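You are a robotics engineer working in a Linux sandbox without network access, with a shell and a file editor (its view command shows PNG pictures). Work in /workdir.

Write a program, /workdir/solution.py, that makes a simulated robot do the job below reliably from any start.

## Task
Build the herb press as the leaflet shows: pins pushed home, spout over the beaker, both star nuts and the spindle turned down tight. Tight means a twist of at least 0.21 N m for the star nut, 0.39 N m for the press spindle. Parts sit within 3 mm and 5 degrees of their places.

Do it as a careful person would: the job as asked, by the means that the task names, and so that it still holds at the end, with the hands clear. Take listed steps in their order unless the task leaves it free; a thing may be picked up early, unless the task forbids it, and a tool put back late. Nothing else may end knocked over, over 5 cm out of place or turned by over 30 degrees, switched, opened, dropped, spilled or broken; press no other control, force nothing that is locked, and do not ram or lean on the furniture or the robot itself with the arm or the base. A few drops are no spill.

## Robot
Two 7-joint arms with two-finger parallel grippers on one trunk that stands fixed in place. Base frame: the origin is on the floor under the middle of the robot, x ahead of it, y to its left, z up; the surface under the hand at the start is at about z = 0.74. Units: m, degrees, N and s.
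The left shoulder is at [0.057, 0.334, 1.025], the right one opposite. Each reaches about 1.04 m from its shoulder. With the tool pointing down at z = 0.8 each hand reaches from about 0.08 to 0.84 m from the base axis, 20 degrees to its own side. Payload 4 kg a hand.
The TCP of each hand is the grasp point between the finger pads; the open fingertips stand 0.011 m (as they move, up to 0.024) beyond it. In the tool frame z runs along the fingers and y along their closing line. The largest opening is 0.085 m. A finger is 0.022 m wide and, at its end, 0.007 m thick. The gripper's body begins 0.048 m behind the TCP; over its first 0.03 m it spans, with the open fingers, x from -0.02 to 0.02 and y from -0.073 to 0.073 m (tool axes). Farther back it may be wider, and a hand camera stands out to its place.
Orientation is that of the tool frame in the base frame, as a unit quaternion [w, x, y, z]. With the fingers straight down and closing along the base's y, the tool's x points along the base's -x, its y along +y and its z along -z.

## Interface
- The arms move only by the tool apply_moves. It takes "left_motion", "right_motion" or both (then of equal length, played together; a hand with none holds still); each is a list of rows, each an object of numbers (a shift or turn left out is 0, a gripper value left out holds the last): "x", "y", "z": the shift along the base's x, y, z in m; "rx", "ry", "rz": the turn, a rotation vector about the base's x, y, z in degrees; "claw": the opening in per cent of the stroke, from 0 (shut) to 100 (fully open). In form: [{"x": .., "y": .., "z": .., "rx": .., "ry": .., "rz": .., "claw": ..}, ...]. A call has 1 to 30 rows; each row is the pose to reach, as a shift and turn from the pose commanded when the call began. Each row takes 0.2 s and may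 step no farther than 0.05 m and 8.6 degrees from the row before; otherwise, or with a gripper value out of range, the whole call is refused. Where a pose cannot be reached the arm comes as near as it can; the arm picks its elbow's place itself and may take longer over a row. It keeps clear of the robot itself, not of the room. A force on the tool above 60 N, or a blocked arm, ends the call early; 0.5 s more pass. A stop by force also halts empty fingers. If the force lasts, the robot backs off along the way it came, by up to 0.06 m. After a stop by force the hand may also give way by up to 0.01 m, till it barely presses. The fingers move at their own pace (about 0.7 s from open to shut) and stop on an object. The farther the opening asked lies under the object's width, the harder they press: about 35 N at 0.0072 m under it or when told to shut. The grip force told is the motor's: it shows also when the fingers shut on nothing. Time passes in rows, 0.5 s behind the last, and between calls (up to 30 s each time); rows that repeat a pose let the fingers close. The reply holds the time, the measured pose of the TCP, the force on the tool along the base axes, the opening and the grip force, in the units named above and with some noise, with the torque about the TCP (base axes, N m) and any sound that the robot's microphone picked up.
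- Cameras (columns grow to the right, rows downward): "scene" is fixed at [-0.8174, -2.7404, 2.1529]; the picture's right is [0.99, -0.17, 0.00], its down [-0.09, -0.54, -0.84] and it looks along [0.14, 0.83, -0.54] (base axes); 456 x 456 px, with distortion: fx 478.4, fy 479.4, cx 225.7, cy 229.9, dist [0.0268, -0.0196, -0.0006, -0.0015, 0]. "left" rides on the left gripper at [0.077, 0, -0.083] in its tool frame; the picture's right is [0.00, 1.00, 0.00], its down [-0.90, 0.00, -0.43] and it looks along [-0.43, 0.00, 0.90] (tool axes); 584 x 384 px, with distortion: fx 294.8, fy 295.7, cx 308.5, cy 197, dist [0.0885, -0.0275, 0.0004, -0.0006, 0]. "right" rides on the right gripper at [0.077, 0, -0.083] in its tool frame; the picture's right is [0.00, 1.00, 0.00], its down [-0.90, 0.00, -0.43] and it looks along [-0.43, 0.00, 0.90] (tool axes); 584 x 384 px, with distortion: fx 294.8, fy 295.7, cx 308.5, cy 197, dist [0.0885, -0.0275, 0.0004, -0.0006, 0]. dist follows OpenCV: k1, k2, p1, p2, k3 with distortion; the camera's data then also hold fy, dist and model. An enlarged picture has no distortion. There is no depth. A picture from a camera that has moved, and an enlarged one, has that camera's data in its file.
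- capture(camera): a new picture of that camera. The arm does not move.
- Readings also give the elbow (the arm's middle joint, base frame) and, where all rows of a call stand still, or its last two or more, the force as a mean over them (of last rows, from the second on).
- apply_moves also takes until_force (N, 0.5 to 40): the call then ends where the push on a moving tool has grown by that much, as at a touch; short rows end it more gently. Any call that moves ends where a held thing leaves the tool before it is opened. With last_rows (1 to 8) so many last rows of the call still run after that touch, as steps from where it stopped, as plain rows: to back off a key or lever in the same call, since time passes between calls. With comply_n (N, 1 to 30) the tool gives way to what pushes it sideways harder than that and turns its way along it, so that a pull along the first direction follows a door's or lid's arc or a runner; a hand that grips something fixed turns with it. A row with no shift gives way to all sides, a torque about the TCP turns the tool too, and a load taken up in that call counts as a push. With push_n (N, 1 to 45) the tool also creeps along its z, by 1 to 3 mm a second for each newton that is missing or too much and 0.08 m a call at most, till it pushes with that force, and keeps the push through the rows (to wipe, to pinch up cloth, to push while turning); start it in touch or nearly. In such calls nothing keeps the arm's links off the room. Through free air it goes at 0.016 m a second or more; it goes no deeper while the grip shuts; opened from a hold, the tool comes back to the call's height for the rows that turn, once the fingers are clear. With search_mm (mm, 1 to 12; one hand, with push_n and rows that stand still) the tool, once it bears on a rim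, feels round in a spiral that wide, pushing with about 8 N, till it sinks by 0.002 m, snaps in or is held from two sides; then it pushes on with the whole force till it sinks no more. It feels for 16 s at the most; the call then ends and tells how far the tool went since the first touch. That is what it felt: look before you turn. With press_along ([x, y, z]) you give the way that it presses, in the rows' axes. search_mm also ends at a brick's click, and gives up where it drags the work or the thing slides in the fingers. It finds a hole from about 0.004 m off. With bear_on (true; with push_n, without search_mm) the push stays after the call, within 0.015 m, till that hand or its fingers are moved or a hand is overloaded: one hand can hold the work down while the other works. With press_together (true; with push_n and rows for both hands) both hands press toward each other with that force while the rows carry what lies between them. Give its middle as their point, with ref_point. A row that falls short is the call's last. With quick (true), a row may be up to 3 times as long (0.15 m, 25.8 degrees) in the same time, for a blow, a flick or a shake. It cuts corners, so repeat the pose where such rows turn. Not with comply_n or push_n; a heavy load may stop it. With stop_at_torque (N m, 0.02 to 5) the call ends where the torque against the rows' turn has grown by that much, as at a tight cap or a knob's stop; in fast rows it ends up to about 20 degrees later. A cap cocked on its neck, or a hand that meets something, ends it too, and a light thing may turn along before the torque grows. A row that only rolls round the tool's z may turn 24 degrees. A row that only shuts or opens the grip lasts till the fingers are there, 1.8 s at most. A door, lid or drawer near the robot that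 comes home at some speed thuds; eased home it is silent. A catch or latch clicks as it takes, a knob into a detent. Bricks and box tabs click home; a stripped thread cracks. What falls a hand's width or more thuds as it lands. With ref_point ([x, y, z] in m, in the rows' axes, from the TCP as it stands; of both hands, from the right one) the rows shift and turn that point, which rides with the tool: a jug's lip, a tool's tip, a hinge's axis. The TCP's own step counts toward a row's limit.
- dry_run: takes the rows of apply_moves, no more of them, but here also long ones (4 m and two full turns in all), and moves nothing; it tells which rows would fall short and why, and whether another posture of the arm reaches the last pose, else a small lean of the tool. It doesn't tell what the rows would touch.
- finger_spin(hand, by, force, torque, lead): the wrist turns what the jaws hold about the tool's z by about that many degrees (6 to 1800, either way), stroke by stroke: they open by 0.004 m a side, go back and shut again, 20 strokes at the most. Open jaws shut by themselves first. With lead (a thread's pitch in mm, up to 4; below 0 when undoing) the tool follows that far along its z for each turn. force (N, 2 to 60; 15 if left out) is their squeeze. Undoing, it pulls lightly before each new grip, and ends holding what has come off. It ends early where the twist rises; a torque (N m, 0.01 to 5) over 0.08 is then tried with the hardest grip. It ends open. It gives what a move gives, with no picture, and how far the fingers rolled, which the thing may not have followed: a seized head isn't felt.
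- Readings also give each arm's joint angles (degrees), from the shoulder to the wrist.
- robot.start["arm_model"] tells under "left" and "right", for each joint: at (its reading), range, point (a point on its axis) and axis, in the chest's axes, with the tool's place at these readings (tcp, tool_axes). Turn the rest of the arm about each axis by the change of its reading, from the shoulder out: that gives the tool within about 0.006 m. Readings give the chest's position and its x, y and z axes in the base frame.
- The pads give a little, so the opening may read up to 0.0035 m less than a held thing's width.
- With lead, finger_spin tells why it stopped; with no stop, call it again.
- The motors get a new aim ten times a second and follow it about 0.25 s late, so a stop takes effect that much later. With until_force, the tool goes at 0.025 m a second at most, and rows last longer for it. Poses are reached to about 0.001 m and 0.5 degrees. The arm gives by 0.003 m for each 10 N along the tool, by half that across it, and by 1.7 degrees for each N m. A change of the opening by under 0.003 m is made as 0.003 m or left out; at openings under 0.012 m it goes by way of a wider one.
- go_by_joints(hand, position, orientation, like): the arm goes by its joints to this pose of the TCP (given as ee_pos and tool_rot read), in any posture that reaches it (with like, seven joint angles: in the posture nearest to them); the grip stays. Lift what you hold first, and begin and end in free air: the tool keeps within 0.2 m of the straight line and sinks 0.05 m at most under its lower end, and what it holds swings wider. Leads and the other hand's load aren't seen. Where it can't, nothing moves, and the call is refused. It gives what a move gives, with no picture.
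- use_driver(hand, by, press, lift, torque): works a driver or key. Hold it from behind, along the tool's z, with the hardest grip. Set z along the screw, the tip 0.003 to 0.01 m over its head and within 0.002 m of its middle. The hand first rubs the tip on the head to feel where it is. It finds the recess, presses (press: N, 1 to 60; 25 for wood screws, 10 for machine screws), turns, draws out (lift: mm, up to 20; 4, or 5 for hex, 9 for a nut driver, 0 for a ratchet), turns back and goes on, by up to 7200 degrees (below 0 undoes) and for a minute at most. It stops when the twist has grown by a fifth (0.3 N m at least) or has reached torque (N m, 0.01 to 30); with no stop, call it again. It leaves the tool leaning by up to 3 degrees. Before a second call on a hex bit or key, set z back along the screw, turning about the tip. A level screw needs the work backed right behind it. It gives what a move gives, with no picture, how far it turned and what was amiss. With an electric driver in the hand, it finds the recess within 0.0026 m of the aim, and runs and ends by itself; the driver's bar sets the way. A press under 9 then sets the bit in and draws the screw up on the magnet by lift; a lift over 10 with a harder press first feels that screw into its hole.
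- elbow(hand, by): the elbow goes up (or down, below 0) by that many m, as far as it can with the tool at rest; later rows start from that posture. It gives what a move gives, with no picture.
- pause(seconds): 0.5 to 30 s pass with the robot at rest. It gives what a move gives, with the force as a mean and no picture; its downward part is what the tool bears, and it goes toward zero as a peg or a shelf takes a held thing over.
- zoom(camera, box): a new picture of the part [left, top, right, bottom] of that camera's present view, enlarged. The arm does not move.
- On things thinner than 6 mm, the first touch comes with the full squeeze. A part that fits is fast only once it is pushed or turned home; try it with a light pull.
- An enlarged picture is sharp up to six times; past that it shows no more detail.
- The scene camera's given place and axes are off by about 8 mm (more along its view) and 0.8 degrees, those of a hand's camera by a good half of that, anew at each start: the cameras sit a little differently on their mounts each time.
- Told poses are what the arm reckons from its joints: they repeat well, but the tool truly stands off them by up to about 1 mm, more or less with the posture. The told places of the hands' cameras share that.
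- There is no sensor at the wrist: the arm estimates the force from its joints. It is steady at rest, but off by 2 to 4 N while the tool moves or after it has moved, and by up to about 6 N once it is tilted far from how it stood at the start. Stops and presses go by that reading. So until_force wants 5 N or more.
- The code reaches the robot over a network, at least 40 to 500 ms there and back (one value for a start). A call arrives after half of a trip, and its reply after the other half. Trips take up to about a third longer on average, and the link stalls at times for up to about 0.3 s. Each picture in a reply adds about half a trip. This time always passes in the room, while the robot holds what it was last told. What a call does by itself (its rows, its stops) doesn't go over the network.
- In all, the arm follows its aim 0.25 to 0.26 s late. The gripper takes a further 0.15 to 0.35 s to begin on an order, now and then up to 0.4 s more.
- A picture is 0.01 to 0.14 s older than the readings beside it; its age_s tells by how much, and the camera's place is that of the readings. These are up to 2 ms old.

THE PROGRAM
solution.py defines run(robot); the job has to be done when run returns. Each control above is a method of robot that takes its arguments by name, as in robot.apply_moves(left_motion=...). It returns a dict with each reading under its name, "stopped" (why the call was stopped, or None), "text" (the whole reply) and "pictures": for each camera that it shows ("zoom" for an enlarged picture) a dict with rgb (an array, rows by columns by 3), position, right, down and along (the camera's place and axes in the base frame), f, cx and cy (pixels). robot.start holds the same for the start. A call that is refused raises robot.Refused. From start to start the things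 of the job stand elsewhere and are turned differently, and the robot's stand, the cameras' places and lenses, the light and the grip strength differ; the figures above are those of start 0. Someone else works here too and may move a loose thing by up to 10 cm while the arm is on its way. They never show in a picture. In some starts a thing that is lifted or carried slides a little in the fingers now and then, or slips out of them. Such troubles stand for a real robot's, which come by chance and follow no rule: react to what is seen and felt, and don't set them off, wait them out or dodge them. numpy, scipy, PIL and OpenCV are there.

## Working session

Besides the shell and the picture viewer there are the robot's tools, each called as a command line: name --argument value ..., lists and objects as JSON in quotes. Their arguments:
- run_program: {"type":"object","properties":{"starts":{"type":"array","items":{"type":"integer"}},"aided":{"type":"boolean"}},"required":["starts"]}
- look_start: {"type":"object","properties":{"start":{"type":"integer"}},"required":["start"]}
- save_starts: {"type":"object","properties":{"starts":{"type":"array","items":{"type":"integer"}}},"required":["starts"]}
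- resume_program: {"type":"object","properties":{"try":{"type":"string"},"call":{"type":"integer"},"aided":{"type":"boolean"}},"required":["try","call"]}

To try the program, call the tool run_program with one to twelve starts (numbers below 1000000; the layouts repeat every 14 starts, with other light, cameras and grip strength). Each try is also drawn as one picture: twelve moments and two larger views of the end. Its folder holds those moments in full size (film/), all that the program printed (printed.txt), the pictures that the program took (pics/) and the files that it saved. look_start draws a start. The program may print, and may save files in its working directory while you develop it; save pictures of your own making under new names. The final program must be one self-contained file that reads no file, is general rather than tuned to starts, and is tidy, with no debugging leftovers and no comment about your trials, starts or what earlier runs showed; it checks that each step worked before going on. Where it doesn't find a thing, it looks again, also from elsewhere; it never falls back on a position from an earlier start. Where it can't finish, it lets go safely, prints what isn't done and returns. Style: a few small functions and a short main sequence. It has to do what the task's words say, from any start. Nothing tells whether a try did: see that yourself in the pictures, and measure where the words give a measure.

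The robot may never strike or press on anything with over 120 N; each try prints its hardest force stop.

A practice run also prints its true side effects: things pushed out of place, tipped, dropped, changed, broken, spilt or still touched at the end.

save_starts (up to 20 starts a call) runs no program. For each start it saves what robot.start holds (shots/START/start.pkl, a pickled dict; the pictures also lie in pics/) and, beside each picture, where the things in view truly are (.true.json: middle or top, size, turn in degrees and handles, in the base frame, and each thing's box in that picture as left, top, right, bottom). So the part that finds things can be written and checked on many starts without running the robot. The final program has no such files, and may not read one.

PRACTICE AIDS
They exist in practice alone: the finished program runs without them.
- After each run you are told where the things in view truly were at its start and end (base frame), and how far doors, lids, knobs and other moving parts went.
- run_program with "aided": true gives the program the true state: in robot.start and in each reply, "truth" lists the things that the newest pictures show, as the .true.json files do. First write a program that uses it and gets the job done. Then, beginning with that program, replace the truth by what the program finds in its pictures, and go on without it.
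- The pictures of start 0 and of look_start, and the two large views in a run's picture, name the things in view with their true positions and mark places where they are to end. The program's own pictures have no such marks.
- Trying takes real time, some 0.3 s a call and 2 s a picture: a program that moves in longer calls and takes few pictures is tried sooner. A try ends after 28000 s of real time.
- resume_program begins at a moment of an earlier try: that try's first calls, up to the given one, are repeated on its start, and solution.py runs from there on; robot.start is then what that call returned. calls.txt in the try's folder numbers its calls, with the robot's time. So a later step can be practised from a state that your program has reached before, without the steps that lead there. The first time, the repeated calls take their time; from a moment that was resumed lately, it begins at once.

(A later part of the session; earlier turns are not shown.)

```bash
cd /workdir && cat src/e_arm.py src/g_plan.py
```

```text
class Failed(Exception):
    """Something did not work; the message says what."""


def between(start, goal, step, turn=8):
    """States on the straight way to the goal, no more than a step and a turn apart."""
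    way = goal - start
    count = max(1, np.linalg.norm(way[:3]) / step, (np.linalg.norm(way[3:5]) + abs(way[5])) / turn)
    return list(np.linspace(start, goal, int(np.ceil(count)) + 1)[1:])


class Arm:
    """An arm with its hand and camera. Its state is the pose commanded, its pose the one measured."""

    def __init__(self, robot, name, side):
        self.robot, self.name, self.side = robot, name, side
        self.shoulder, self.middle = np.array([0.06, 0.33 * side, 1.025]), 0.0
        self.camera = camera = robot.start["pictures"][name]
        joints = robot.start[name + "_joint angles"]
        self.load = self.grasp = self.held = self.origin = None
        self.note(robot.start)
        self.state = tool_state(self.pose, side * (180 - joints[4] - joints[6]))
        lens = np.c_[camera["right"], camera["down"], camera["along"]]
        self.mount = inverse(self.pose) @ frame(camera["position"], turn_of(lens))

    def note(self, reply):
        w, x, y, z = reply[self.name + "_tool_rot"]
        self.pose = frame(reply[self.name + "_ee_pos"], Rotation.from_quat([x, y, z, w]).as_rotvec(degrees=True))
        self.opening = reply[self.name + "_gripper_width"] * 1000
        self.force, self.moment = np.array(reply[self.name + "_force"]), np.array(reply[self.name + "_moment"])
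        self.hand = Thing("hand", self.pose, gripper(round(self.opening)))
        if self.load:
            self.load.pose = self.pose @ inverse(self.grasp)

    def wrist(self, poses):
        """For tool poses: how far the wrist is from the shoulder, and its bend and roll with the elbow up and out."""
        reach = poses[..., :3, 3] - 0.3095 * poses[..., :3, 2] - self.shoulder
        length, outward = np.linalg.norm(reach, axis=-1), unit(np.cross(UP, reach))
        elbow = 0.87 * np.cross(unit(reach), outward) + 0.5 * self.side * outward
        cosine = np.clip((length ** 2 + 0.3144 ** 2 - 0.421 ** 2) / (2 * length * 0.3144), -1, 1)[..., None]
        forearm = np.einsum("...i,...ij->...j", cosine * unit(reach) - np.sqrt(1 - cosine ** 2) * elbow, poses[..., :3, :3])
        return length, np.degrees(np.arccos(np.clip(forearm[..., 2], -1, 1))), bearing_of(forearm)

    def strain(self, poses, slack=0):
        """How hard tool poses are for the arm; infinite where they are out of reach."""
        length, bend, roll = self.wrist(poses)
        across = self.side * (self.middle - poses[..., 1, 3] + 0.15 * poses[..., 1, 2])
        within = ((0.26 - 0.008 * slack < length) & (length < 0.72 + 0.005 * slack) & (np.abs(roll) < 172 + 9 * slack)
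                  & (13 - 5 * slack < bend) & (bend < 108 + 4 * slack) & (across < 0.15 + 0.03 * slack))
        hard = np.maximum([(length - 0.6) / 0.1, (0.4 - length) / 0.08, (np.abs(roll) - 120) / 35, (40 - bend) / 15], 0)
        return np.where(within, 2 * length + (hard ** 2).sum(axis=0), np.inf)

    def state_for(self, pose):
        """The state of a pose, with the yaw that the wrist can roll to."""
        return tool_state(pose, bearing_of(pose[:3, 3] - self.shoulder) + 150 * self.side + self.wrist(pose)[2])

    def rows(self, states, **more):
        start = tool_pose(self.state)
        changes = [np.r_[s[:3] - self.state[:3], turn_of(tool_pose(s) @ inverse(start))] for s in states]
        return {self.name + "_motion": [dict(zip(("x", "y", "z", "rx", "ry", "rz"), c.tolist()), **more) for c in changes]}

    def go(self, *goals, step=0.04, turn=8, opening=None, **options):
        """Move straight through these states. Returns why the move was stopped, if it was."""
        states = [s for a, b in zip((self.state, *goals), goals) for s in between(a, b, step, turn)]
        claw = {} if opening is None else {"claw": float(np.clip(opening / 0.852, 0, 100))}
        for first in range(0, len(states), 20):
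            batch = states[first:first + 20]
            reply = self.robot.apply_moves(**self.rows(batch, **claw), **options)
            self.note(reply)
            self.state = tool_state(self.pose, (self.state[5] + batch[-1][5]) / 2)
            if self.load and self.opening < self.held - 2.5:
                kind, self.load = self.load.kind, None
                raise Failed(f"the {kind} has slipped out of the fingers")
            if "out of reach" in reply["text"]:
                raise Failed(f"the {self.name} arm does not reach")
            if reply["stopped"]:
                return reply["stopped"]
            if "push_n" not in options:
                self.state = batch[-1] + (self.state - batch[-1]) / 4
        return None

    def travel(self, *goals, **options):
        """Move through free air."""
        stopped = self.go(*goals, **options)
        if stopped:
            raise Failed(f"the {self.name} arm was stopped: {stopped}")

    def feel(self, pose, step=0.002, force=7):
        """Move slowly to a pose near by. Returns whether something was touched on the way."""
        return bool(self.go(tool_state(pose, self.state[5]), step=step, turn=4, until_force=force))

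    def press(self, way, force, **options):
        self.go(*[self.state] * 8, push_n=force, press_along=way.tolist(), **options)

    def grip(self, opening):
        self.go(*[self.state] * 4, opening=opening)

    def hold(self, part):
        self.load, self.origin, self.grasp, self.held = part, part.pose, inverse(part.pose) @ self.pose, self.opening

    def settle_elbow(self):
        """Bring the elbow up and a little out, with the tool where it is."""
        bearing = bearing_of(self.state[:3] - self.shoulder)
        like = [-self.side * bearing - 35, 25, -55, 90, 20, 70, -self.side * self.wrist(self.pose)[2]]
        x, y, z, w = Rotation.from_matrix(self.pose[:3, :3]).as_quat().tolist()
        with suppress(self.robot.Refused):
            self.note(self.robot.go_by_joints(hand=self.name, position=self.state[:3].tolist(),
                                              orientation=[w, x, y, z], like=like))
            self.state = tool_state(self.pose, self.state[5])

    def look(self, point=None, span=None, screens=()):
        """A picture that spans so many metres round the point, or the whole view."""
        self.note(self.robot.pause(seconds=0.5))
        size = np.array(self.camera["rgb"].shape[1::-1])
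        low, high = np.zeros(2), size
        if point is not None:
            x, y, depth = apply(inverse(self.pose @ self.mount), point)
            scale = self.camera["f"] / max(depth, 0.02)
            half = size / 2 * np.clip(span * scale / size[1], 1 / 6, 1)
            middle = np.clip([self.camera["cx"] + x * scale, self.camera["cy"] + y * scale], half, size - half)
            low, high = middle - half, middle + half
        reply = self.robot.zoom(camera=self.name, box=[round(v) for v in (*low, *high)])
        return Picture(reply["pictures"]["zoom"], self, [self.hand, *screens])

    def facing(self, point, distance, roll, lean, bearing=None, aside=15):
        """The state from which the camera sees the point that many degrees off the tool's axis."""
        own = bearing_of(point - self.shoulder)
        bearing = np.radians(own if bearing is None else bearing)
        state = np.r_[0, 0, 0, lean * np.sin(bearing), -lean * np.cos(bearing), own + self.side * roll]
        sight = self.mount[:3, 3] + distance * frame(turn=(0, -aside, 0))[:3, 2]
        return np.r_[point - apply(tool_pose(state), sight), state[3:]]


Plan = namedtuple("Plan", "cost arm part grip grasp target")
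BACK_OFF, HOVER, PICK_GAP, RELEASE_GAP = 70, 12, 20, 11
PULLS = ((0, 0), (0.06, 0), (0.12, 0), (0.2, 0), (0, 0.08), (0.06, 0.15), (-0.08, 0))


@lru_cache(None)
def hand_skin(opening):
    """Points on the fingers, and on the rest of the hand."""
    solids = gripper(round(min(opening, 85)))
    return np.vstack([s.skin(0.004) for s in solids[:4]]), np.vstack([s.skin(0.009) for s in solids[4:]])


def room(pose, opening, things, load=np.zeros((0, 3))):
    """How far a hand at this pose, with its load, stays from the things; its body wants 3 mm more."""
    fingers, body = (apply(pose, points) for points in hand_skin(opening))
    tips = np.vstack([fingers, apply(pose, load)])
    if min(tips[:, 2].min(), body[:, 2].min() - 0.003) < TABLE + 0.0012:
        return -1
    near = [t for t in things if np.linalg.norm(t.place - pose[:3, 3]) < 0.45]
    return min([0.027] + [min(t.distance(tips), t.distance(body) - 0.003) for t in near])


@lru_cache(None)
def grasps(kind, skews):
    """The ways to hold a part: each grip with the tool's pose on the part, and a cost for holding it less deep."""
    ways = [(grip, yawed(bearing) @ posed(grip.point, (skew, lean, 0)) @ yawed(flip) @ DOWN
             @ along_z(grip.depth - less - fingertip(grip.width)), grip.cost + 0.2 * less + abs(skew))
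            for grip in GRIPS[kind] for bearing, flip, less, skew in product(grip.bearings, (0, 180), (0, 2, 4), skews)
            for lean in sorted({s * lean for s in SIDES for lean in grip.leans}) if less < grip.depth]
    grips, poses, costs = zip(*ways)
    return grips, np.array(poses), np.array(costs)


def effort(arm, poses, grasp_poses, rise):
    """The cost of each grasp on a part at each pose, if the hand must also get away from there, with and without it."""
    at, raised = poses[:, None] @ grasp_poses, rise[:, None] @ grasp_poses
    tilt = 180 - tilt_of(at)
    strain = np.max([arm.strain(p) for p in (at, raised, at @ along_z(-BACK_OFF))], axis=0)
    return np.where(tilt < 67, strain + (tilt / 20) ** 2, np.inf)


def choose(arms, part, targets, entry, things, skews=(0,)):
    """The easiest way to take the part and bring it to one of the target poses, or None."""
    grips, poses, costs = grasps(part.kind, skews)
    targets, others, known = np.array(targets), [t for t in things if t is not part], {}

    def crowding(pose, grasp, width, gap, lifted):
        key = (np.round(pose @ grasp, 3) + 0.0).tobytes(), width, gap
        if key not in known:
            around = [*others, Thing(part.kind, pose)]
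            least = min(room(pose @ grasp, width, others), room(lifted @ grasp, width, others),
                        *(room(pose @ grasp @ along_z(-back), width + gap, around) for back in (0, 20, 45)))
            known[key] = 3 * max(0, 1 - least / 0.008) if least > 0.001 else np.inf
        return known[key]

    lifted, entries = along_z(25) @ part.pose, targets @ along_z(entry)
    totals = np.array([costs + effort(arm, part.pose[None], poses, lifted[None]) + effort(arm, targets, poses, entries)
                       for arm in arms])
    best, plan = np.inf, None
    for a, t, g in zip(*np.unravel_index(np.argsort(totals, axis=None), totals.shape)):
        total = totals[a, t, g]
        if total >= best:
            break
        total += crowding(part.pose, poses[g], grips[g].width, PICK_GAP, lifted)
        if total < best:
            total += crowding(targets[t], poses[g], grips[g].width, RELEASE_GAP, entries[t])
        if total < best:
            best, plan = total, Plan(total, arms[a], part, grips[g], poses[g], targets[t])
    return plan


def route(arm, start, goal, opening, things, load=np.zeros((0, 3)), lowest=0):
    """Three states by which the hand, with its load, gets to the goal clear of the things and within reach."""
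    known = {}

    def gap(state):
        return room(tool_pose(state), opening, things, load)

    def free(a, b, margin):
        key = a.tobytes(), b.tobytes()
        if key not in known:
            states = between(a, b, 0.015)
            known[key] = (np.isfinite(arm.strain(np.array([tool_pose(s) for s in states]), 1)).all()
                          and all(gap(s) > margin for s in states[::4] + states))
        return known[key]

    def via(state, height, pull):
        return np.r_[state[0] - pull[0], state[1] + arm.side * pull[1], max(state[2], height), state[3:]]

    leaving, arriving = (min(gap(state) - 0.0025, 0.015) for state in (start, goal))
    heights = np.arange(max(lowest, min(start[2], goal[2])), 1.15, 0.03)
    ways = [np.array([start, via(start, height, out), via(goal, height, back), goal])
            for height, out, back in product(heights, PULLS, PULLS)]
    ways.sort(key=lambda way: np.linalg.norm(np.diff(way[:, :3], axis=0), axis=1).sum())
    return next((way[1:] for way in ways
                 if free(*way[2:], arriving) and free(*way[:2], leaving) and free(*way[1:3], 0.015)), None)


def free_spots(part, things):
    """Poses on the table at which the part, lying as it does, has room all round."""
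    lie, others = frame(part.place * [-1, -1, 0]) @ part.pose, [thing for thing in things if thing is not part]
    poses = [yawed(yaw, (x, y, 0)) @ lie
             for x, y, yaw in product(np.arange(0.4, 0.75, 0.05), np.arange(-0.5, 0.51, 0.05), range(0, 360, 30))]
    skin = Thing(part.kind, np.eye(4)).skin(0.012)
    return np.array([pose for pose in poses if all(other.distance(apply(pose, skin)) > 0.025 for other in others)])


def choose_detour(arms, part, targets, entry, things):
    """A plan that lays the part down where it can be taken better, or None."""
    _, poses, costs = grasps(part.kind, (0,))
    spots, targets, others = free_spots(part, things), np.array(targets), [t for t in things if t is not part]
    totals = np.min([(effort(arm, spots, poses, along_z(25) @ spots) + costs
                      + effort(arm, targets, poses, targets @ along_z(entry)).min(axis=0)).min(axis=1) for arm in arms], axis=0)
    for spot in spots[np.argsort(totals)[:np.isfinite(totals).sum()]]:
        plan = choose(arms, part, [spot], 0, things, (0, 12, -12))
        if plan and choose(arms, Thing(part.kind, spot), targets, entry, others):
            return plan
    return None
```

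```bash
cd /workdir && cat src/h_job.py src/i_turn.py
```

```text
class Job:
    """The two arms at work: one takes and fits a part while the other watches the press from the side."""

    def __init__(self, robot):
        self.arms, self.scene = [Arm(robot, "left", 1), Arm(robot, "right", -1)], Scene()

    def other(self, arm):
        return self.arms[arm is self.arms[0]]

    def bring(self, arm, goal, opening=None):
        """Take the hand, with what it holds, to a state by a free way."""
        things = [*self.scene.without(arm.load), self.other(arm).hand]
        load = apply(inverse(arm.pose), arm.load.skin()) if arm.load else np.zeros((0, 3))
        way = route(arm, arm.state, goal, round(max(arm.opening, opening or 0)), things, load, 0 if arm.load else 0.92)
        if way is None:
            raise Failed(f"there is no free way for the {arm.name} hand")
        arm.travel(way[0], step=0.012)
        arm.travel(way[1], step=0.03, opening=opening)
        arm.travel(way[2], step=0.012)

    def park(self, arm):
        """Bring the hand to the side of the press, out of the other's way and with the press in view."""
        point = self.scene.base.place + 0.11 * UP
        goal = arm.facing(point, 0.47, 290 - arm.side * bearing_of(point - arm.shoulder), 25, -70 * arm.side, 35)
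        if np.abs(goal - arm.state)[:3].max() > 0.015:
            self.bring(arm, goal, 85)
            arm.settle_elbow()

    def survey(self, shift=0.0):
        """Go over the table with both cameras and find the base. Returns the pictures."""
        pictures = []
        for arm in sorted(self.arms, key=lambda arm: arm.side * arm.state[1], reverse=True):
            home = np.array([0.45, 0.42 * arm.side, 1.1, 0, 0, 180 * arm.side])
            if len(self.scene.things) > 1:
                self.bring(arm, home, 85)
            else:
                arm.travel(np.r_[arm.state[:2], 1.1, arm.state[3:]], home, opening=85)
            arm.settle_elbow()
        for arm in self.arms:
            for x, y in ((0.47, 0.1), (0.68, 0.1), (0.68, 0.42), (0.47, 0.4)):
                arm.travel([x - shift, arm.side * (y + shift), 1.1, 0, -25, 180 * arm.side])
                pictures.append(arm.look(screens=[self.other(arm).hand]))
        self.scene.base.pose = next(self.scene.candidates("base", Levels(pictures, 0.005)))
        self.scene.fit_press(pictures, [], reach=0.01)
        for arm in self.arms:
            arm.middle = self.scene.base.place[1]
        return pictures

    def calibrate(self, pictures):
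        """Learn how the cameras sit on the hands, from views of the base with the hands turned this way and that."""
        point = self.scene.base.place + [-0.03, 0, 0.02]
        for arm in self.arms:
            home, views = arm.state, []
            for roll, lean in ((70, 25), (180, 35), (180, 15), (280, 25)):
                arm.travel(arm.facing(point, 0.36, roll, lean))
                views.append(arm.look(point, 0.28, [self.other(arm).hand]))
            arm.travel(home)
            views += [picture for picture in pictures if picture.arm is arm]
            for reach in (0.012, 0.004, 0.002):
                share = self.scene.fit_press(views, [Play(views, (5, 5, 5, 0.7, 0.7, 0.7))], reach=reach)[self.scene.base]
            if share < SEEN:
                raise Failed("the base is not seen")
            arm.mount = inverse(views[0].tool) @ views[0].pose

    def begin(self, shift):
        pictures = self.survey(shift)
        self.calibrate(pictures)
        self.scene.search(pictures)

    def confirm(self, arm, part):
        """Look at a loose part and bring its pose up to date."""
        skin = part.skin()
        picture = arm.look(skin.mean(axis=0), min(np.ptp(skin, axis=0).max() + 0.06, 0.2), [self.other(arm).hand])
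        if not self.scene.locate(part, [picture], 0.004):
            self.scene.things.remove(part)
            raise Failed(f"the {part.kind} is not where it was")

    def observe(self, arm, part, spread, axes=None):
        """Look at the part and the press with both cameras; the part may be off by the spread."""
        point, watcher = part.place + 0.01 * UP, self.other(arm)
        own, side = arm.look(point, 0.17, [watcher.hand]), watcher.look(point, 0.2, [arm.hand])
        plays = [Play([part], spread, axes), Play([side], (1, 1, 1, 0.15, 0.15, 0.15)),
                 Play([own, part] if arm.load else [own], (0.6, 0.6, 0.6, 0.12, 0.12, 0.12), arm.pose)]
        shares = self.scene.fit_press([own, side], plays, [part] * (part not in self.scene.seats), 0.004)
        if min(shares[part], max(shares[thing] for thing in self.scene.seats)) < SEEN - 0.1:
            raise Failed(f"the {part.kind} or the press is not where it should be")
        error = own.tool @ arm.mount @ inverse(own.pose)
        for thing in shares:
            thing.pose = error @ thing.pose
        if arm.load:
            arm.grasp = inverse(part.pose) @ arm.pose

    def take(self, plan, lift=0.025 * UP):
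        arm, part, grip = plan.arm, plan.part, plan.grip
        self.park(self.other(arm))
        self.bring(arm, arm.state_for(part.pose @ plan.grasp @ along_z(-BACK_OFF)), grip.width + PICK_GAP)
        for back in (30, 0):
            self.confirm(arm, part)
            if arm.feel(part.pose @ plan.grasp @ along_z(-back), 0.004, 10):
                raise Failed(f"the hand met something on its way to the {part.kind}")
        arm.grip(grip.squeeze)
        if not -3.5 < arm.opening - grip.width < 4.5:
            raise Failed(f"the fingers missed the {part.kind}")
        self.confirm(arm, part)
        arm.hold(part)
        if arm.feel(frame(lift) @ arm.pose, 0.005, 15):
            raise Failed(f"the {part.kind} does not come free")

    def let_go(self, arm):
        arm.load = None
        arm.grip(arm.opening + RELEASE_GAP)
        arm.feel(arm.pose @ along_z(-20), 0.005, 12)
        arm.travel(tool_state(arm.pose @ along_z(20 - BACK_OFF), arm.state[5]), step=0.01)

    def lay_down(self, arm, target):
        self.bring(arm, arm.state_for(along_z(25) @ target @ arm.grasp))
        arm.feel(along_z(-4) @ target @ arm.grasp)
        self.let_go(arm)

    def align(self, arm, step, spin):
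        """Bring the load in front of its seat, by sight. Returns the seat."""
        for height in (step.entry + HOVER, step.entry, step.entry, step.entry):
            self.observe(arm, arm.load, (3, 0.3, 3, 0.5, 5, 0.5), arm.pose)
            target = self.scene.seat(step) @ spin
            miss = inverse(target) @ arm.load.pose
            arm.travel(tool_state(target @ along_z(step.entry) @ arm.grasp, arm.state[5]), step=0.004, turn=3)
            if height == step.entry and np.hypot(*miss[:2, 3]) < 0.0012 and tilt_of(miss) < 1.2:
                break
        return target

    def insert(self, arm, step, target):
        """Feel the load into its seat. Returns whether it got there."""
        def height():
            return apply(inverse(target), arm.load.place)[2] * 1000

        arm.feel(target @ along_z(-4) @ arm.grasp)
        if height() > 3:
            arm.press(-target[:3, 2], 8, search_mm=3)
        if step.kind == "pin" and height() < 15:
            arm.press(-target[:3, 2], 15)
        return abs(height()) < 3

    def plan(self, step):
        """The best way to bring a part for this step to its seat; a part that lies badly is laid down anew first."""
        parts = [part for part in self.scene.of_kind(step.kind) if part not in self.scene.seats]
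        if not parts:
            raise Failed(f"no loose {step.kind} is seen")
        task = [self.scene.seat(step) @ yawed(spin) for spin in step.spins], step.entry + HOVER, self.scene.things
        plans = [plan for part in parts if (plan := choose(self.arms, part, *task))]
        if not plans and (detour := choose_detour(self.arms, parts[0], *task)):
            self.take(detour)
            self.lay_down(detour.arm, detour.target)
            self.confirm(detour.arm, detour.part)
            plans = [plan for part in parts if (plan := choose(self.arms, part, *task))]
        if not plans:
            raise Failed(f"no hand can take the {step.kind} as it lies")
        return min(plans, key=lambda plan: plan.cost)

    def mount(self, step):
        """Take the part for a step, put it into its seat and see that it sits there."""
        plan = self.plan(step)
        arm, part, spin = plan.arm, plan.part, inverse(self.scene.seat(step)) @ plan.target
        off = apply(inverse(plan.target), part.place)
        if np.hypot(*off[:2]) < 0.012 and -0.02 < off[2] < step.entry / 1000:
            self.take(plan, plan.target[:3, 2] * (step.entry / 1000 - off[2]))
        else:
            self.take(plan, (0.045 if part.kind == "upright" else 0.025) * UP)
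        self.bring(arm, arm.state_for(plan.target @ along_z(step.entry + HOVER) @ arm.grasp))
        for _ in range(4):
            target = self.align(arm, step, spin)
            if self.insert(arm, step, target):
                break
            arm.feel(target @ along_z(step.entry) @ arm.grasp, 0.004, 15)
        else:
            raise Failed(f"the {step.kind} does not go into its seat")
        self.let_go(arm)
        self.observe(arm, part, (2, 2, 2, 2, 2, 5))
        miss = inverse(self.scene.seat(step)) @ part.pose
        if np.linalg.norm(miss[:3, 3]) > 0.0028 or tilt_of(miss) > 4:
            raise Failed(f"the {step.kind} does not sit in its seat")
        self.scene.seats[part] = inverse(self.scene.base.pose) @ part.pose
        self.scene.built.append(part)

    def clear(self):
        """After trouble: put back what a hand holds, open the fingers and draw the hands back."""
        for arm in self.arms:
            if arm.load:
                self.lay_down(arm, arm.origin)
            elif arm.pose[2, 3] < 1.02:
                self.let_go(arm)


class Turning:
    """A hand that turns a nut or the spindle down, stroke by stroke, leaning no more than its reach asks."""

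    def __init__(self, arm, part, lean):
        self.arm, self.part, self.lean, self.drive = arm, part, lean, DRIVES[part.kind]
        self.heading = bearing_of(part.place - arm.shoulder)
        self.end = self.heading + (150 if self.drive.lift else 180) * arm.side - self.drive.stroke / 2

    def pose(self, yaw, lift=0):
        """The tool's pose at this yaw; where the fingers grip the part, their lean goes round with it."""
        drive, heading = self.drive, self.heading if self.drive.lift else yaw - 180
        return (yawed(heading, self.part.place + (drive.height + lift) / 1000 * UP) @ frame(turn=(0, -self.lean, 0))
                @ yawed(yaw - heading) @ DOWN @ along_z(drive.depth - fingertip(drive.squeeze or 29)))

    def states(self, first, last, step=8, lift=0):
        yaws = np.linspace(first, last, int(abs(last - first) / step) + 2)
        return [tool_state(self.pose(yaw, lift), yaw) for yaw in yaws]

    def cost(self):
        poses = [self.pose(self.end + turn, lift) for turn in range(0, self.drive.stroke, 15) for lift in (0, 40)]
        return self.arm.strain(np.array(poses)).max() + (self.lean / 12) ** 2

    def start(self):
        latest = self.end + self.drive.stroke + 5
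        return latest - (latest - yaw_of(self.part.pose) - self.drive.phase) % self.drive.period

    def wring(self):
        """Turn on in small steps. Returns whether the twist grows as at a tight thread."""
        arm, opening, twists = self.arm, self.arm.opening, [0, 0]
        for _ in range(14):
            yaw = arm.state[5] - 1.2
            arm.travel(*[tool_state(self.pose(yaw), yaw)] * 3)
            twists.append(arm.moment[2])
            if np.mean(twists[-3:]) > self.drive.twist or arm.opening > opening + 1.5:
                return True
        return False

    def stroke(self, floor):
        """One stroke, slow near the floor of the thread. Returns whether the part is tight."""
        arm, part, drive, tight = self.arm, self.part, self.drive, False
        if not drive.lift:
            arm.grip(drive.squeeze)
        while not tight and (yaw := arm.state[5]) > self.end + 2:
            step = 2 if part.place[2] < floor + 0.002 else 7
            states = self.states(yaw, max(yaw - 18 * step, self.end), step)[1:]
            if arm.go(*states, turn=8.5, stop_at_torque=drive.stop) or arm.moment[2] > drive.stop:
                tight = self.wring()
            part.pose = frame(-drive.pitch / 1000 * UP * (yaw - arm.state[5]) / 360) @ part.pose
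        part.pose = yawed(arm.state[5] + drive.slack - drive.phase, np.r_[part.place[:2], max(part.place[2], floor)])
        return tight

    def free(self):
        """Take the fingers off the part."""
        yaw = self.arm.state[5] + (self.drive.slack or 3)
        self.arm.travel(*self.states(self.arm.state[5], yaw)[1:])
        self.arm.grip(self.drive.opening)
        self.arm.travel(tool_state(self.pose(yaw, self.drive.lift), yaw), step=0.012)

    def engage(self):
        """Roll back for a new stroke and set the fingers on the part."""
        self.arm.travel(*self.states(self.arm.state[5], self.start(), 7, self.drive.lift)[1:])
        if self.arm.feel(self.pose(self.start()), 0.005, 10):
            raise Failed(f"the fingers do not get round the {self.part.kind}")


def tighten(job, step):
    scene, part = job.scene, job.scene.built[-1]
    turning = min((Turning(arm, part, lean) for arm in job.arms for lean in (0, 6, 12, 18, 25)), key=Turning.cost)
    arm, drive = turning.arm, turning.drive
    job.park(job.other(arm))
    job.bring(arm, tool_state(turning.pose(turning.start(), 40), turning.start()), drive.opening)
    job.observe(arm, part, (1, 1, 1, 1, 1, 5))
    floor = scene.seat(step)[2, 3] - step.thread / 1000
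    for _ in range(int((step.thread / drive.pitch + 3) * 360 / (drive.stroke - drive.slack))):
        turning.engage()
        tight = turning.stroke(floor)
        turning.free()
        scene.seats[part] = inverse(scene.base.pose) @ part.pose
        if tight:
            break
    arm.travel(tool_state(turning.pose(arm.state[5], 40), arm.state[5]), step=0.01)
    job.observe(arm, part, (1, 1, 4, 1, 1, 5))
    scene.seats[part] = inverse(scene.base.pose) @ part.pose
    if not tight or part.place[2] > floor + 0.002:
        raise Failed(f"the {part.kind} is not turned down tight")


def persist(job, action, step):
    """Try an action; after trouble, clear the hands, look over the table again and try once more."""
    for attempt in range(1, 6):
        try:
            return action(job, step)
        except Failed as trouble:
            print(f"Trouble: {trouble}.")
        job.clear()
        job.scene.search(job.survey(0.02 * (attempt % 3)))
    raise Failed(f"the {step.kind} is not fitted")


def run(robot):
    job = Job(robot)
    job.begin(0)
    for step in STEPS:
        persist(job, Job.mount, step)
        if step.thread:
            persist(job, tighten, step)
    for arm in job.arms:
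        job.park(arm)
```

```bash
cd /workdir && cat src/d_vision.py src/f_find.py dev_log.py
```

```text
class Picture:
    """An undistorted picture with its camera's pose and the hands that screen its view."""

    def __init__(self, data, arm, screens):
        self.rgb, self.f, self.centre = data["rgb"], data["f"], np.array([data["cx"], data["cy"]])
        self.arm, self.tool, self.pose, self.screens = arm, arm.pose, arm.pose @ arm.mount, screens
        lab = cv2.cvtColor(self.rgb.astype(np.float32) / 255, cv2.COLOR_RGB2Lab) * np.float32([1, 1.5, 1.5])
        self.lab = cv2.GaussianBlur(lab, (0, 0), 0.8)

    @property
    def eye(self):
        return self.pose[:3, 3]

    def project(self, points):
        p = apply(inverse(self.pose), points)
        return self.centre + self.f * p[..., :2] / np.maximum(p[..., 2:], 1e-3)

    def scale(self, point):
        """Pixels per metre at that point."""
        return self.f / max(apply(inverse(self.pose), point)[2], 0.02)

    def shows(self, pixels, margin=3):
        return np.all((pixels >= margin) & (pixels < np.array(self.rgb.shape[1::-1]) - margin), axis=-1)

    def open_view(self):
        """A mask at a quarter of its size: 1 where no hand is in the way."""
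        rows, columns = np.mgrid[:self.rgb.shape[0]:4, :self.rgb.shape[1]:4]
        rays = np.c_[(np.c_[columns.ravel(), rows.ravel()] - self.centre) / self.f, np.ones(rows.size)]
        hidden = np.any([hand.hides(self.eye, apply(self.pose, rays)) for hand in self.screens], axis=0)
        return cv2.erode(np.float32(~hidden.reshape(rows.shape)), np.ones((3, 3)))


def sample(image, pixels, border=cv2.BORDER_REPLICATE):
    return cv2.remap(image, pixels.astype(np.float32), None, cv2.INTER_LINEAR, borderMode=border)


class Outline:
    """The edge points of a thing that a picture should show, and the edges found near them."""

    def __init__(self, thing, picture, others=()):
        self.thing, self.picture, self.scale = thing, picture, picture.scale(thing.place)
        step = max(4 / self.scale, 0.001)
        points, ways = thing.edges(picture.eye, step, [*others, *picture.screens])
        pixels = picture.project(apply(thing.pose, points))
        along = picture.project(apply(thing.pose, points + ways * step)) - pixels
        keep = picture.shows(pixels) & (np.linalg.norm(along, axis=1) > 1.2)
        self.points, self.along = points[keep], unit(along[keep])
        self.normals = self.along[:, ::-1] * [1, -1]

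    def pixels(self):
        return self.picture.project(apply(self.thing.pose, self.points))

    def match(self, reach):
        """Take for each point the nearest strong edge within about that distance."""
        self.range = max(reach * self.scale, 1.5)
        offsets = np.arange(-np.ceil(2 * self.range) - 1, np.ceil(2 * self.range) + 1.1, 0.5)
        across = self.pixels()[:, None] + offsets[:, None] * self.normals[:, None]
        colours = np.mean([sample(self.picture.lab, across + k * self.along[:, None]) for k in (-1.5, 0, 1.5)], axis=0)
        slope = np.linalg.norm(colours[:, 2:] - colours[:, :-2], axis=2)
        before, here, after, offsets = slope[:, :-2], slope[:, 1:-1], slope[:, 2:], offsets[2:-2]
        worth = np.sqrt(here) * (here >= before) * (here > after) * np.exp(-0.5 * (offsets / self.range) ** 2)
        best = np.arange(len(worth)), worth.argmax(axis=1)
        shift = offsets[best[1]] + (before - after)[best] / np.minimum(4 * (before + after - 2 * here)[best], -1e-6)
        self.weight = np.clip((here[best] - 0.6) / 2, 0, 1) * (worth[best] > 0)
        self.found = self.pixels() + (shift * (self.weight > 0))[:, None] * self.normals

    def misses(self):
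        return ((self.found - self.pixels()) * self.normals).sum(axis=1)

    def hits(self):
        return self.weight * np.exp(-(self.misses() / (1.4 * self.range)) ** 2)

    def equations(self, plays):
        """The normal equations for the misses over the six motions of each play."""
        places = apply(self.thing.pose, self.points)
        local = apply(inverse(self.picture.pose), places)
        pull = np.c_[self.normals, -(self.normals * local[:, :2]).sum(axis=1) / local[:, 2]]
        pull = (pull * self.picture.f / local[:, 2:]) @ self.picture.pose[:3, :3].T
        change = np.hstack([p.lever(self.thing, places, pull) - p.lever(self.picture, places, pull) for p in plays])
        weighted = change.T * self.weight / (1 + (self.misses() / self.range) ** 2) ** 2 / self.range ** 2
        return weighted @ change, weighted @ self.misses()


class Play:
    """How far some things or pictures may shift (mm) and turn (degrees) as one, in these axes or each in its own."""

    def __init__(self, members, spread, axes=None):
        self.spread = np.array(spread) / [1000, 1000, 1000, 1, 1, 1]
        self.axes = {member: member.pose if axes is None else axes for member in members}

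    def lever(self, member, places, pull):
        if member not in self.axes:
            return np.zeros((len(places), 6))
        axes = self.axes[member]
        return np.c_[pull @ axes[:3, :3], np.radians(np.cross(places - axes[:3, 3], pull) @ axes[:3, :3])] * self.spread

    def move(self, amounts):
        for member, axes in self.axes.items():
            member.pose = axes @ frame(*np.split(amounts * self.spread, 2)) @ inverse(axes) @ member.pose


def descend(things, pictures, plays, others, reaches):
    """Use the plays to bring the things onto edges within their reaches. Returns their outlines."""
    starts = {member: member.pose for play in plays for member in play.axes}
    moved = np.zeros(6 * len(plays))
    for shares in ((1, 0.7, 0.5), (0.3, 0.15, 0)):
        outlines = [Outline(t, p, [o for o in (*things, *others) if o is not t]) for t in things for p in pictures]
        outlines = [outline for outline in outlines if len(outline.points)]
        for share in np.repeat(shares, 2):
            normal, aim = np.eye(len(moved)), -moved
            for outline in outlines:
                outline.match(share * reaches[things.index(outline.thing)])
                matrix, vector = outline.equations(plays)
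                normal, aim = normal + matrix, aim + vector
            moved = moved + np.linalg.solve(normal, aim)
            restore(starts)
            for play, amounts in zip(plays, moved.reshape(-1, 6)):
                play.move(amounts)
    return outlines


def restore(poses):
    for member, pose in poses.items():
        member.pose = pose


def fit(things, pictures, plays, others, *tries):
    """Keep the best of several descents. Returns for each thing the share of its outline that is seen."""
    starts, results = {member: member.pose for play in plays for member in play.axes}, []
    for reaches in tries:
        restore(starts)
        outlines = descend(things, pictures, plays, others, reaches)
        hits = [np.hstack([[]] + [o.hits() for o in outlines if o.thing is thing]) for thing in things]
        shares = [each.sum() / max(len(each), 20) for each in hits]
        results.append((np.sqrt([len(each) for each in hits]) @ shares, shares, {m: m.pose for m in starts}))
    _, shares, poses = max(results, key=lambda result: result[0])
    restore(poses)
    return shares


SEEN, NARROW = 0.42, 0.0015


class Levels:
    """The edges of several pictures, laid on levels over a stretch of the table and sorted by their direction."""

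    def __init__(self, pictures, cell, low=(0.22, -0.72), high=(1.04, 0.68)):
        self.pictures, self.cell, self.maps = pictures, cell, {}
        self.grid = np.stack(np.meshgrid(*[np.arange(a, b, cell) for a, b in zip(low, high)], indexing="ij"), axis=-1)
        self.views = [picture.open_view() for picture in pictures]

    def level(self, height):
        if height not in self.maps:
            points = np.dstack([self.grid, np.full(self.grid.shape[:2], TABLE + height)])
            total, seen = 0, 0.5
            for picture, view in zip(self.pictures, self.views):
                pixels = picture.project(points)
                image = cv2.GaussianBlur(sample(picture.lab, pixels), (0, 0), 0.7)
                dx, dy = np.gradient(image, axis=(0, 1))
                cosine, sine, energy = ((a * b).sum(axis=2) for a, b in ((dx + dy, dx - dy), (dx, 2 * dy), (dx, dx)))
                energy += (dy * dy).sum(axis=2)
                shown = sample(view, pixels / 4, cv2.BORDER_CONSTANT)
                scale = shown / (energy + cv2.blur(energy, (7, 7)) + 2)
                total, seen = total + np.array([cosine, sine]) * scale, seen + shown
            doubled = np.arange(8) * np.pi / 4
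            along = -np.tensordot(np.c_[np.cos(doubled), np.sin(doubled)].astype(np.float32), total / seen, 1)
            self.maps[height] = np.uint8(np.clip(along, 0, 1) * 255)
        return self.maps[height]

    def likely_poses(self, kind, lie, count=6):
        """The poses at which a thing that lies this way fits the edges best, each after its score."""
        points, ways = Thing(kind, lie).edges(50 * UP, 0.002)
        points, ways = apply(lie, points), ways @ lie[:3, :3].T
        usable = np.flatnonzero((np.hypot(*ways.T[:2]) > 0.3) & (points[:, 2] < 0.1))
        chosen = usable[np.linspace(0, len(usable) - 1, 120).astype(int)]
        points, ways = points[chosen], ways[chosen]
        maps = [self.level(round(z / 0.004) * 0.004) for z in points[:, 2]]
        best, yaws = np.zeros(self.grid.shape[:2], np.uint16), np.zeros(self.grid.shape[:2])
        for yaw in np.arange(0, 360, np.degrees(1.5 * self.cell / np.hypot(*points.T[:2]).max())):
            shifts = np.rint(apply(yawed(yaw), points)[:, :2] / self.cell).astype(int)
            sorts = np.rint((bearing_of(ways) + yaw) / 22.5).astype(int) % 8
            score = np.zeros_like(best)
            for level, sort, shift in zip(maps, sorts, shifts):
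                score += np.roll(level[sort], -shift, (0, 1))
            yaws[score > best] = yaw
            best = np.maximum(best, score)
        peaks = np.argwhere(best == ndimage.maximum_filter(best, 9))
        peaks = sorted(map(tuple, peaks), key=best.__getitem__, reverse=True)[:count]
        return [(best[peak], yawed(yaws[peak], (*self.grid[peak], TABLE)) @ lie) for peak in peaks]


class Scene:
    """The things on the table. Those that make up the press have their seats on the base."""

    def __init__(self):
        self.base = Thing("base", np.eye(4))
        self.things, self.seats, self.built = [self.base], {self.base: np.eye(4)}, []

    def of_kind(self, kind):
        return [thing for thing in self.things if thing.kind == kind]

    def without(self, *things):
        return [thing for thing in self.things if thing not in things]

    def candidates(self, kind, levels):
        """Poses at which such a thing may be, the likeliest first."""
        holder, slots = SLOTS.get(kind, (None, ()))
        yield from (thing.pose @ slot for thing in self.of_kind(holder) for slot in slots)
        scored = [each for lie in LIES.get(kind, [np.eye(4)]) for each in levels.likely_poses(kind, lie)]
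        yield from (pose for _, pose in sorted(scored, key=lambda each: each[0], reverse=True))

    def locate(self, thing, pictures, reach=0.004, spins=(0,)):
        """Slide a loose thing onto its edges, from the best of these turns. Returns whether it is seen there."""
        results, start, others = [], thing.pose, self.without(thing)
        for spin in spins:
            thing.pose = start @ yawed(spin)
            play = Play([thing], (3, 3, 0, 0, 0, 4 * (thing.kind not in TURNED)), frame(thing.place))
            results.append((*fit([thing], pictures, [play], others, [NARROW], [reach]), thing.pose))
        share, thing.pose = max(results, key=lambda result: result[0])
        return share > SEEN

    def overlaps(self, thing):
        holder = SLOTS.get(thing.kind, [None])[0]
        return any(other.distance(thing.skin()) < -0.003 for other in self.things if other.kind != holder)

    def search(self, pictures):
        """Keep the loose things that are still in their places, and find the others."""
        coarse, fine = Levels(pictures, 0.005), Levels(pictures, 0.002)
        self.things = [thing for thing in self.things if thing in self.seats or self.locate(thing, pictures)]
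        for kind in SHAPES:
            poses, large = self.candidates(kind, coarse if kind == "leaflet" else fine), kind == "leaflet"
            while len(self.of_kind(kind)) < NEEDED[kind] and (pose := next(poses, None)) is not None:
                thing = Thing(kind, pose)
                if not self.overlaps(thing) and self.locate(thing, pictures, 0.008 if large else 0.003, SPINS.get(kind, [0])):
                    self.things.append(thing)

    def fit_press(self, pictures, plays, loose=(), reach=0.003):
        """Fit the press, and any loose things with it. Returns for each the share of its outline that is seen."""
        level = yawed(yaw_of(self.base.pose), (*self.base.place[:2], TABLE))
        for thing, seat in self.seats.items():
            thing.pose = level @ seat
        things = [*self.seats, *loose]
        plays = [Play([thing], (0.5, 0.5, 0.3, 0.5, 0.5, 0.5)) for thing in self.built] + plays
        plays.append(Play(self.seats, (5, 5, 0, 0, 0, 2), self.base.pose))
        tries = [[first] * len(self.seats) + [reach] * len(loose) for first in (NARROW, reach)]
        return dict(zip(things, fit(things, pictures, plays, self.without(*things), *tries)))

    def seat(self, step):
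        """The seat for a step, over the parts that carry it as they now stand."""
        seat = step.seat.copy()
        hosts = [inverse(self.base.pose) @ self.built[index].pose for index in step.hosts]
        tops = [apply(host, (0, 0, seat[2, 3] - host[2, 3]))[:2] for host in hosts]
        if tops:
            seat[:2, 3] = np.mean(tops, axis=0)
        if len(tops) == 2:
            seat = seat @ yawed(bearing_of(tops[0] - tops[1]) - 90)
        return self.base.pose @ seat


# ---- development only: saves every picture and fit, logs calls
import pickle as _pickle, time as _time, traceback as _tb
np.set_printoptions(precision=2, suppress=True, linewidth=200)
_S = dict(n=0, t=0, calls=0, fits=0, truth=None, el=[9, -9])
_KIND={'steel upright':'upright','locking pin':'pin','small beaker':'beaker','juice pan':'pan','perforated basket':'basket','pressure plate':'plate','press crossbar':'crossbar','star nut':'nut','press spindle':'spindle','drilled rest':'rest','herb press base':'base','pin cradle':'cradle','leaflet':'leaflet'}
def _log(*a): print('[c%d t%d p%d]' % (_S['calls'], _S['t'], _S['n'] - 1), *a)
class _Robot:
    def __init__(s, r): s.r = r; s.start = r.start; s.Refused = r.Refused
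    def __getattr__(s, n):
        def f(**k):
            _S['calls'] += 1
            try: o = getattr(s.r, n)(**k)
            except s.r.Refused as e: _log('REFUSED', n, str(e)[:150]); raise
            _S['t'] = o.get('time', _S['t']); _S['last'] = o
            if n != 'zoom': _S['joints'] = [o.get(h + '_joint angles') for h in ('left', 'right')]
            opts = {a: b for a, b in k.items() if 'motion' not in a and a != 'press_along'}
            if o.get('stopped') and not ('until_force' in k and 'as much as was asked' in o['stopped']): _log('stop', opts, str(o['stopped'])[:20 if 'as much as was asked' in o['stopped'] else 250])
            elif 'search_mm' in k: _log('search', [l for l in o['text'].split('\n') if not l.startswith(('left_', 'right_', 'time', 'chest'))])
            for key in o:
                if 'sound' in key and o[key]: _log('SOUND', o[key])
            if 'back' in o['text'].split('time:')[0]: _log('TEXT', o['text'].split('time:')[0][:300])
            if 'left_elbow' in o:
                _S['el'] = [min(_S['el'][0], o['left_elbow'][1], -o['right_elbow'][1]), max(_S['el'][1], o['left_elbow'][1], -o['right_elbow'][1])]
                for h in ('left', 'right'):
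                    j = o[h + '_joint angles']
                    if h + '_motion' in k and (abs(j[6]) > 173 or abs(j[4]) > 150 or not 5 < j[5] < 115 or j[3] > 143.5): _log('JOINTS', h, j)
            return o
        return f
_look = Arm.look
def _saved_look(self, *a, **k):
    p = _look(self, *a, **k); o = _S['last']
    d = dict(o['pictures']['zoom']); d.update(tool=self.pose, mount=self.mount, hand=self.name, width=self.opening / 1000,
        screens=[(t.pose, round(t.solids[0].pose[1, 3] * 2000 - 7)) for t in p.screens], truth=o.get('truth'))
    p.number = _S['n']; _pickle.dump(d, open(f"p{_S['n']:03d}.pkl", 'wb')); _S['n'] += 1
    return p
Arm.look = _saved_look
_fit = fit
def fit(things, pictures, plays, others, *reach):
    before = [(t.kind, t.pose) for t in things]; pb = [p.pose for p in pictures]
    out = _fit(things, pictures, plays, others, *reach); _S['shares'] = dict(zip(things, out))
    if len(pictures) < 3:
        ix = {m: ('t', things.index(m)) if m in things else ('p', pictures.index(m)) for pl in plays for m in pl.axes}
        _pickle.dump(dict(before=before, after=[(t.kind, t.pose) for t in things], others=[(t.kind, t.pose) for t in others], shares=out, reach=reach,
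            plays=[(pl.spread, [(ix[m], ax) for m, ax in pl.axes.items()]) for pl in plays],
            pics=[(p.number, b, p.pose) for p, b in zip(pictures, pb)]), open(f"f{pictures[0].number:03d}.pkl", 'wb'))
    return out
def _d(a, b): m = inverse(a) @ b; return np.r_[m[:3, 3] * 1000, turn_of(m)].round(1)
def _wrap(cls, name, after):
    old = getattr(cls, name)
    def new(self, *a, **k):
        pre = [x.pose for x in a if isinstance(x, Thing)]; t0 = _time.process_time()
        try: out = old(self, *a, **k)
        except Failed as e: _log('FAILED in', name, ':', e, {t.kind: round(float(s), 2) for t, s in _S.get('shares', {}).items()} if name in ('observe', 'confirm') else ''); raise
        after(self, out, pre, _time.process_time() - t0, *a); return out
    setattr(cls, name, new)
_wrap(Job, 'confirm', lambda j, o, pre, dt, arm, part: _log(' confirm %.2f' % _S['shares'][part], _d(pre[0], part.pose), 'w%.1f' % arm.opening))
_wrap(Job, 'observe', lambda j, o, pre, dt, arm, part, *a: _log(' observe %.2f base %.2f' % (_S['shares'][part], _S['shares'][j.scene.base]), _d(pre[0], part.pose), 'base', j.scene.base.place[:2] * 1000, round(yaw_of(j.scene.base.pose), 2)))
_wrap(Job, 'plan', lambda j, o, pre, dt, step: _log('PLAN', step.kind, o.arm.name, 'w', o.grip.width, o.part.place[:2] * 1000, o.arm.state_for(o.part.pose @ o.grasp)[3:].round(), o.arm.state_for(o.target @ o.grasp)[3:].round(), 'cost %.1f cpu %.1f' % (o.cost, dt)))
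_wrap(Job, 'insert', lambda j, o, pre, dt, arm, step, target: _log(' insert', o, _d(target, arm.load.pose), 'F', arm.force))
_wrap(Job, 'mount', lambda j, o, pre, dt, step: _log('SEATED', step.kind, _d(j.scene.base.pose @ step.seat, j.scene.built[-1].pose), 'cpu %.0f' % dt))
_wrap(Job, 'calibrate', lambda j, o, pre, dt, *a: _log('mounts', [np.r_[a.mount[:3, 3] * 1000, turn_of(a.mount)] for a in j.arms], _S['shares'].values()))
_wrap(Scene, 'search', lambda s, o, pre, dt, *a: _log('found %.0fs' % dt, ' '.join('%s(%d,%d)' % (t.kind, *(t.place[:2] * 1000)) for t in s.things if t not in s.built)))
_wrap(Turning, 'wring', lambda t, o, pre, dt: _log(' wring', o, 'yaw %.0f M %.2f w %.1f' % (t.arm.state[5], t.arm.moment[2], t.arm.opening)))
_wrap(Turning, 'stroke', lambda t, o, pre, dt, floor: o and _log('TIGHT', t.part.kind, t.arm.name, 'lean', t.lean, 'over floor %.1f' % ((t.part.place[2] - floor) * 1000)))
_run = run
def run(robot):
    try: _run(_Robot(robot))
    except Exception: _log(_tb.format_exc()[-500:])
    _log('END elbows', _S['el'], 'cpu %.0f' % _time.process_time())
```

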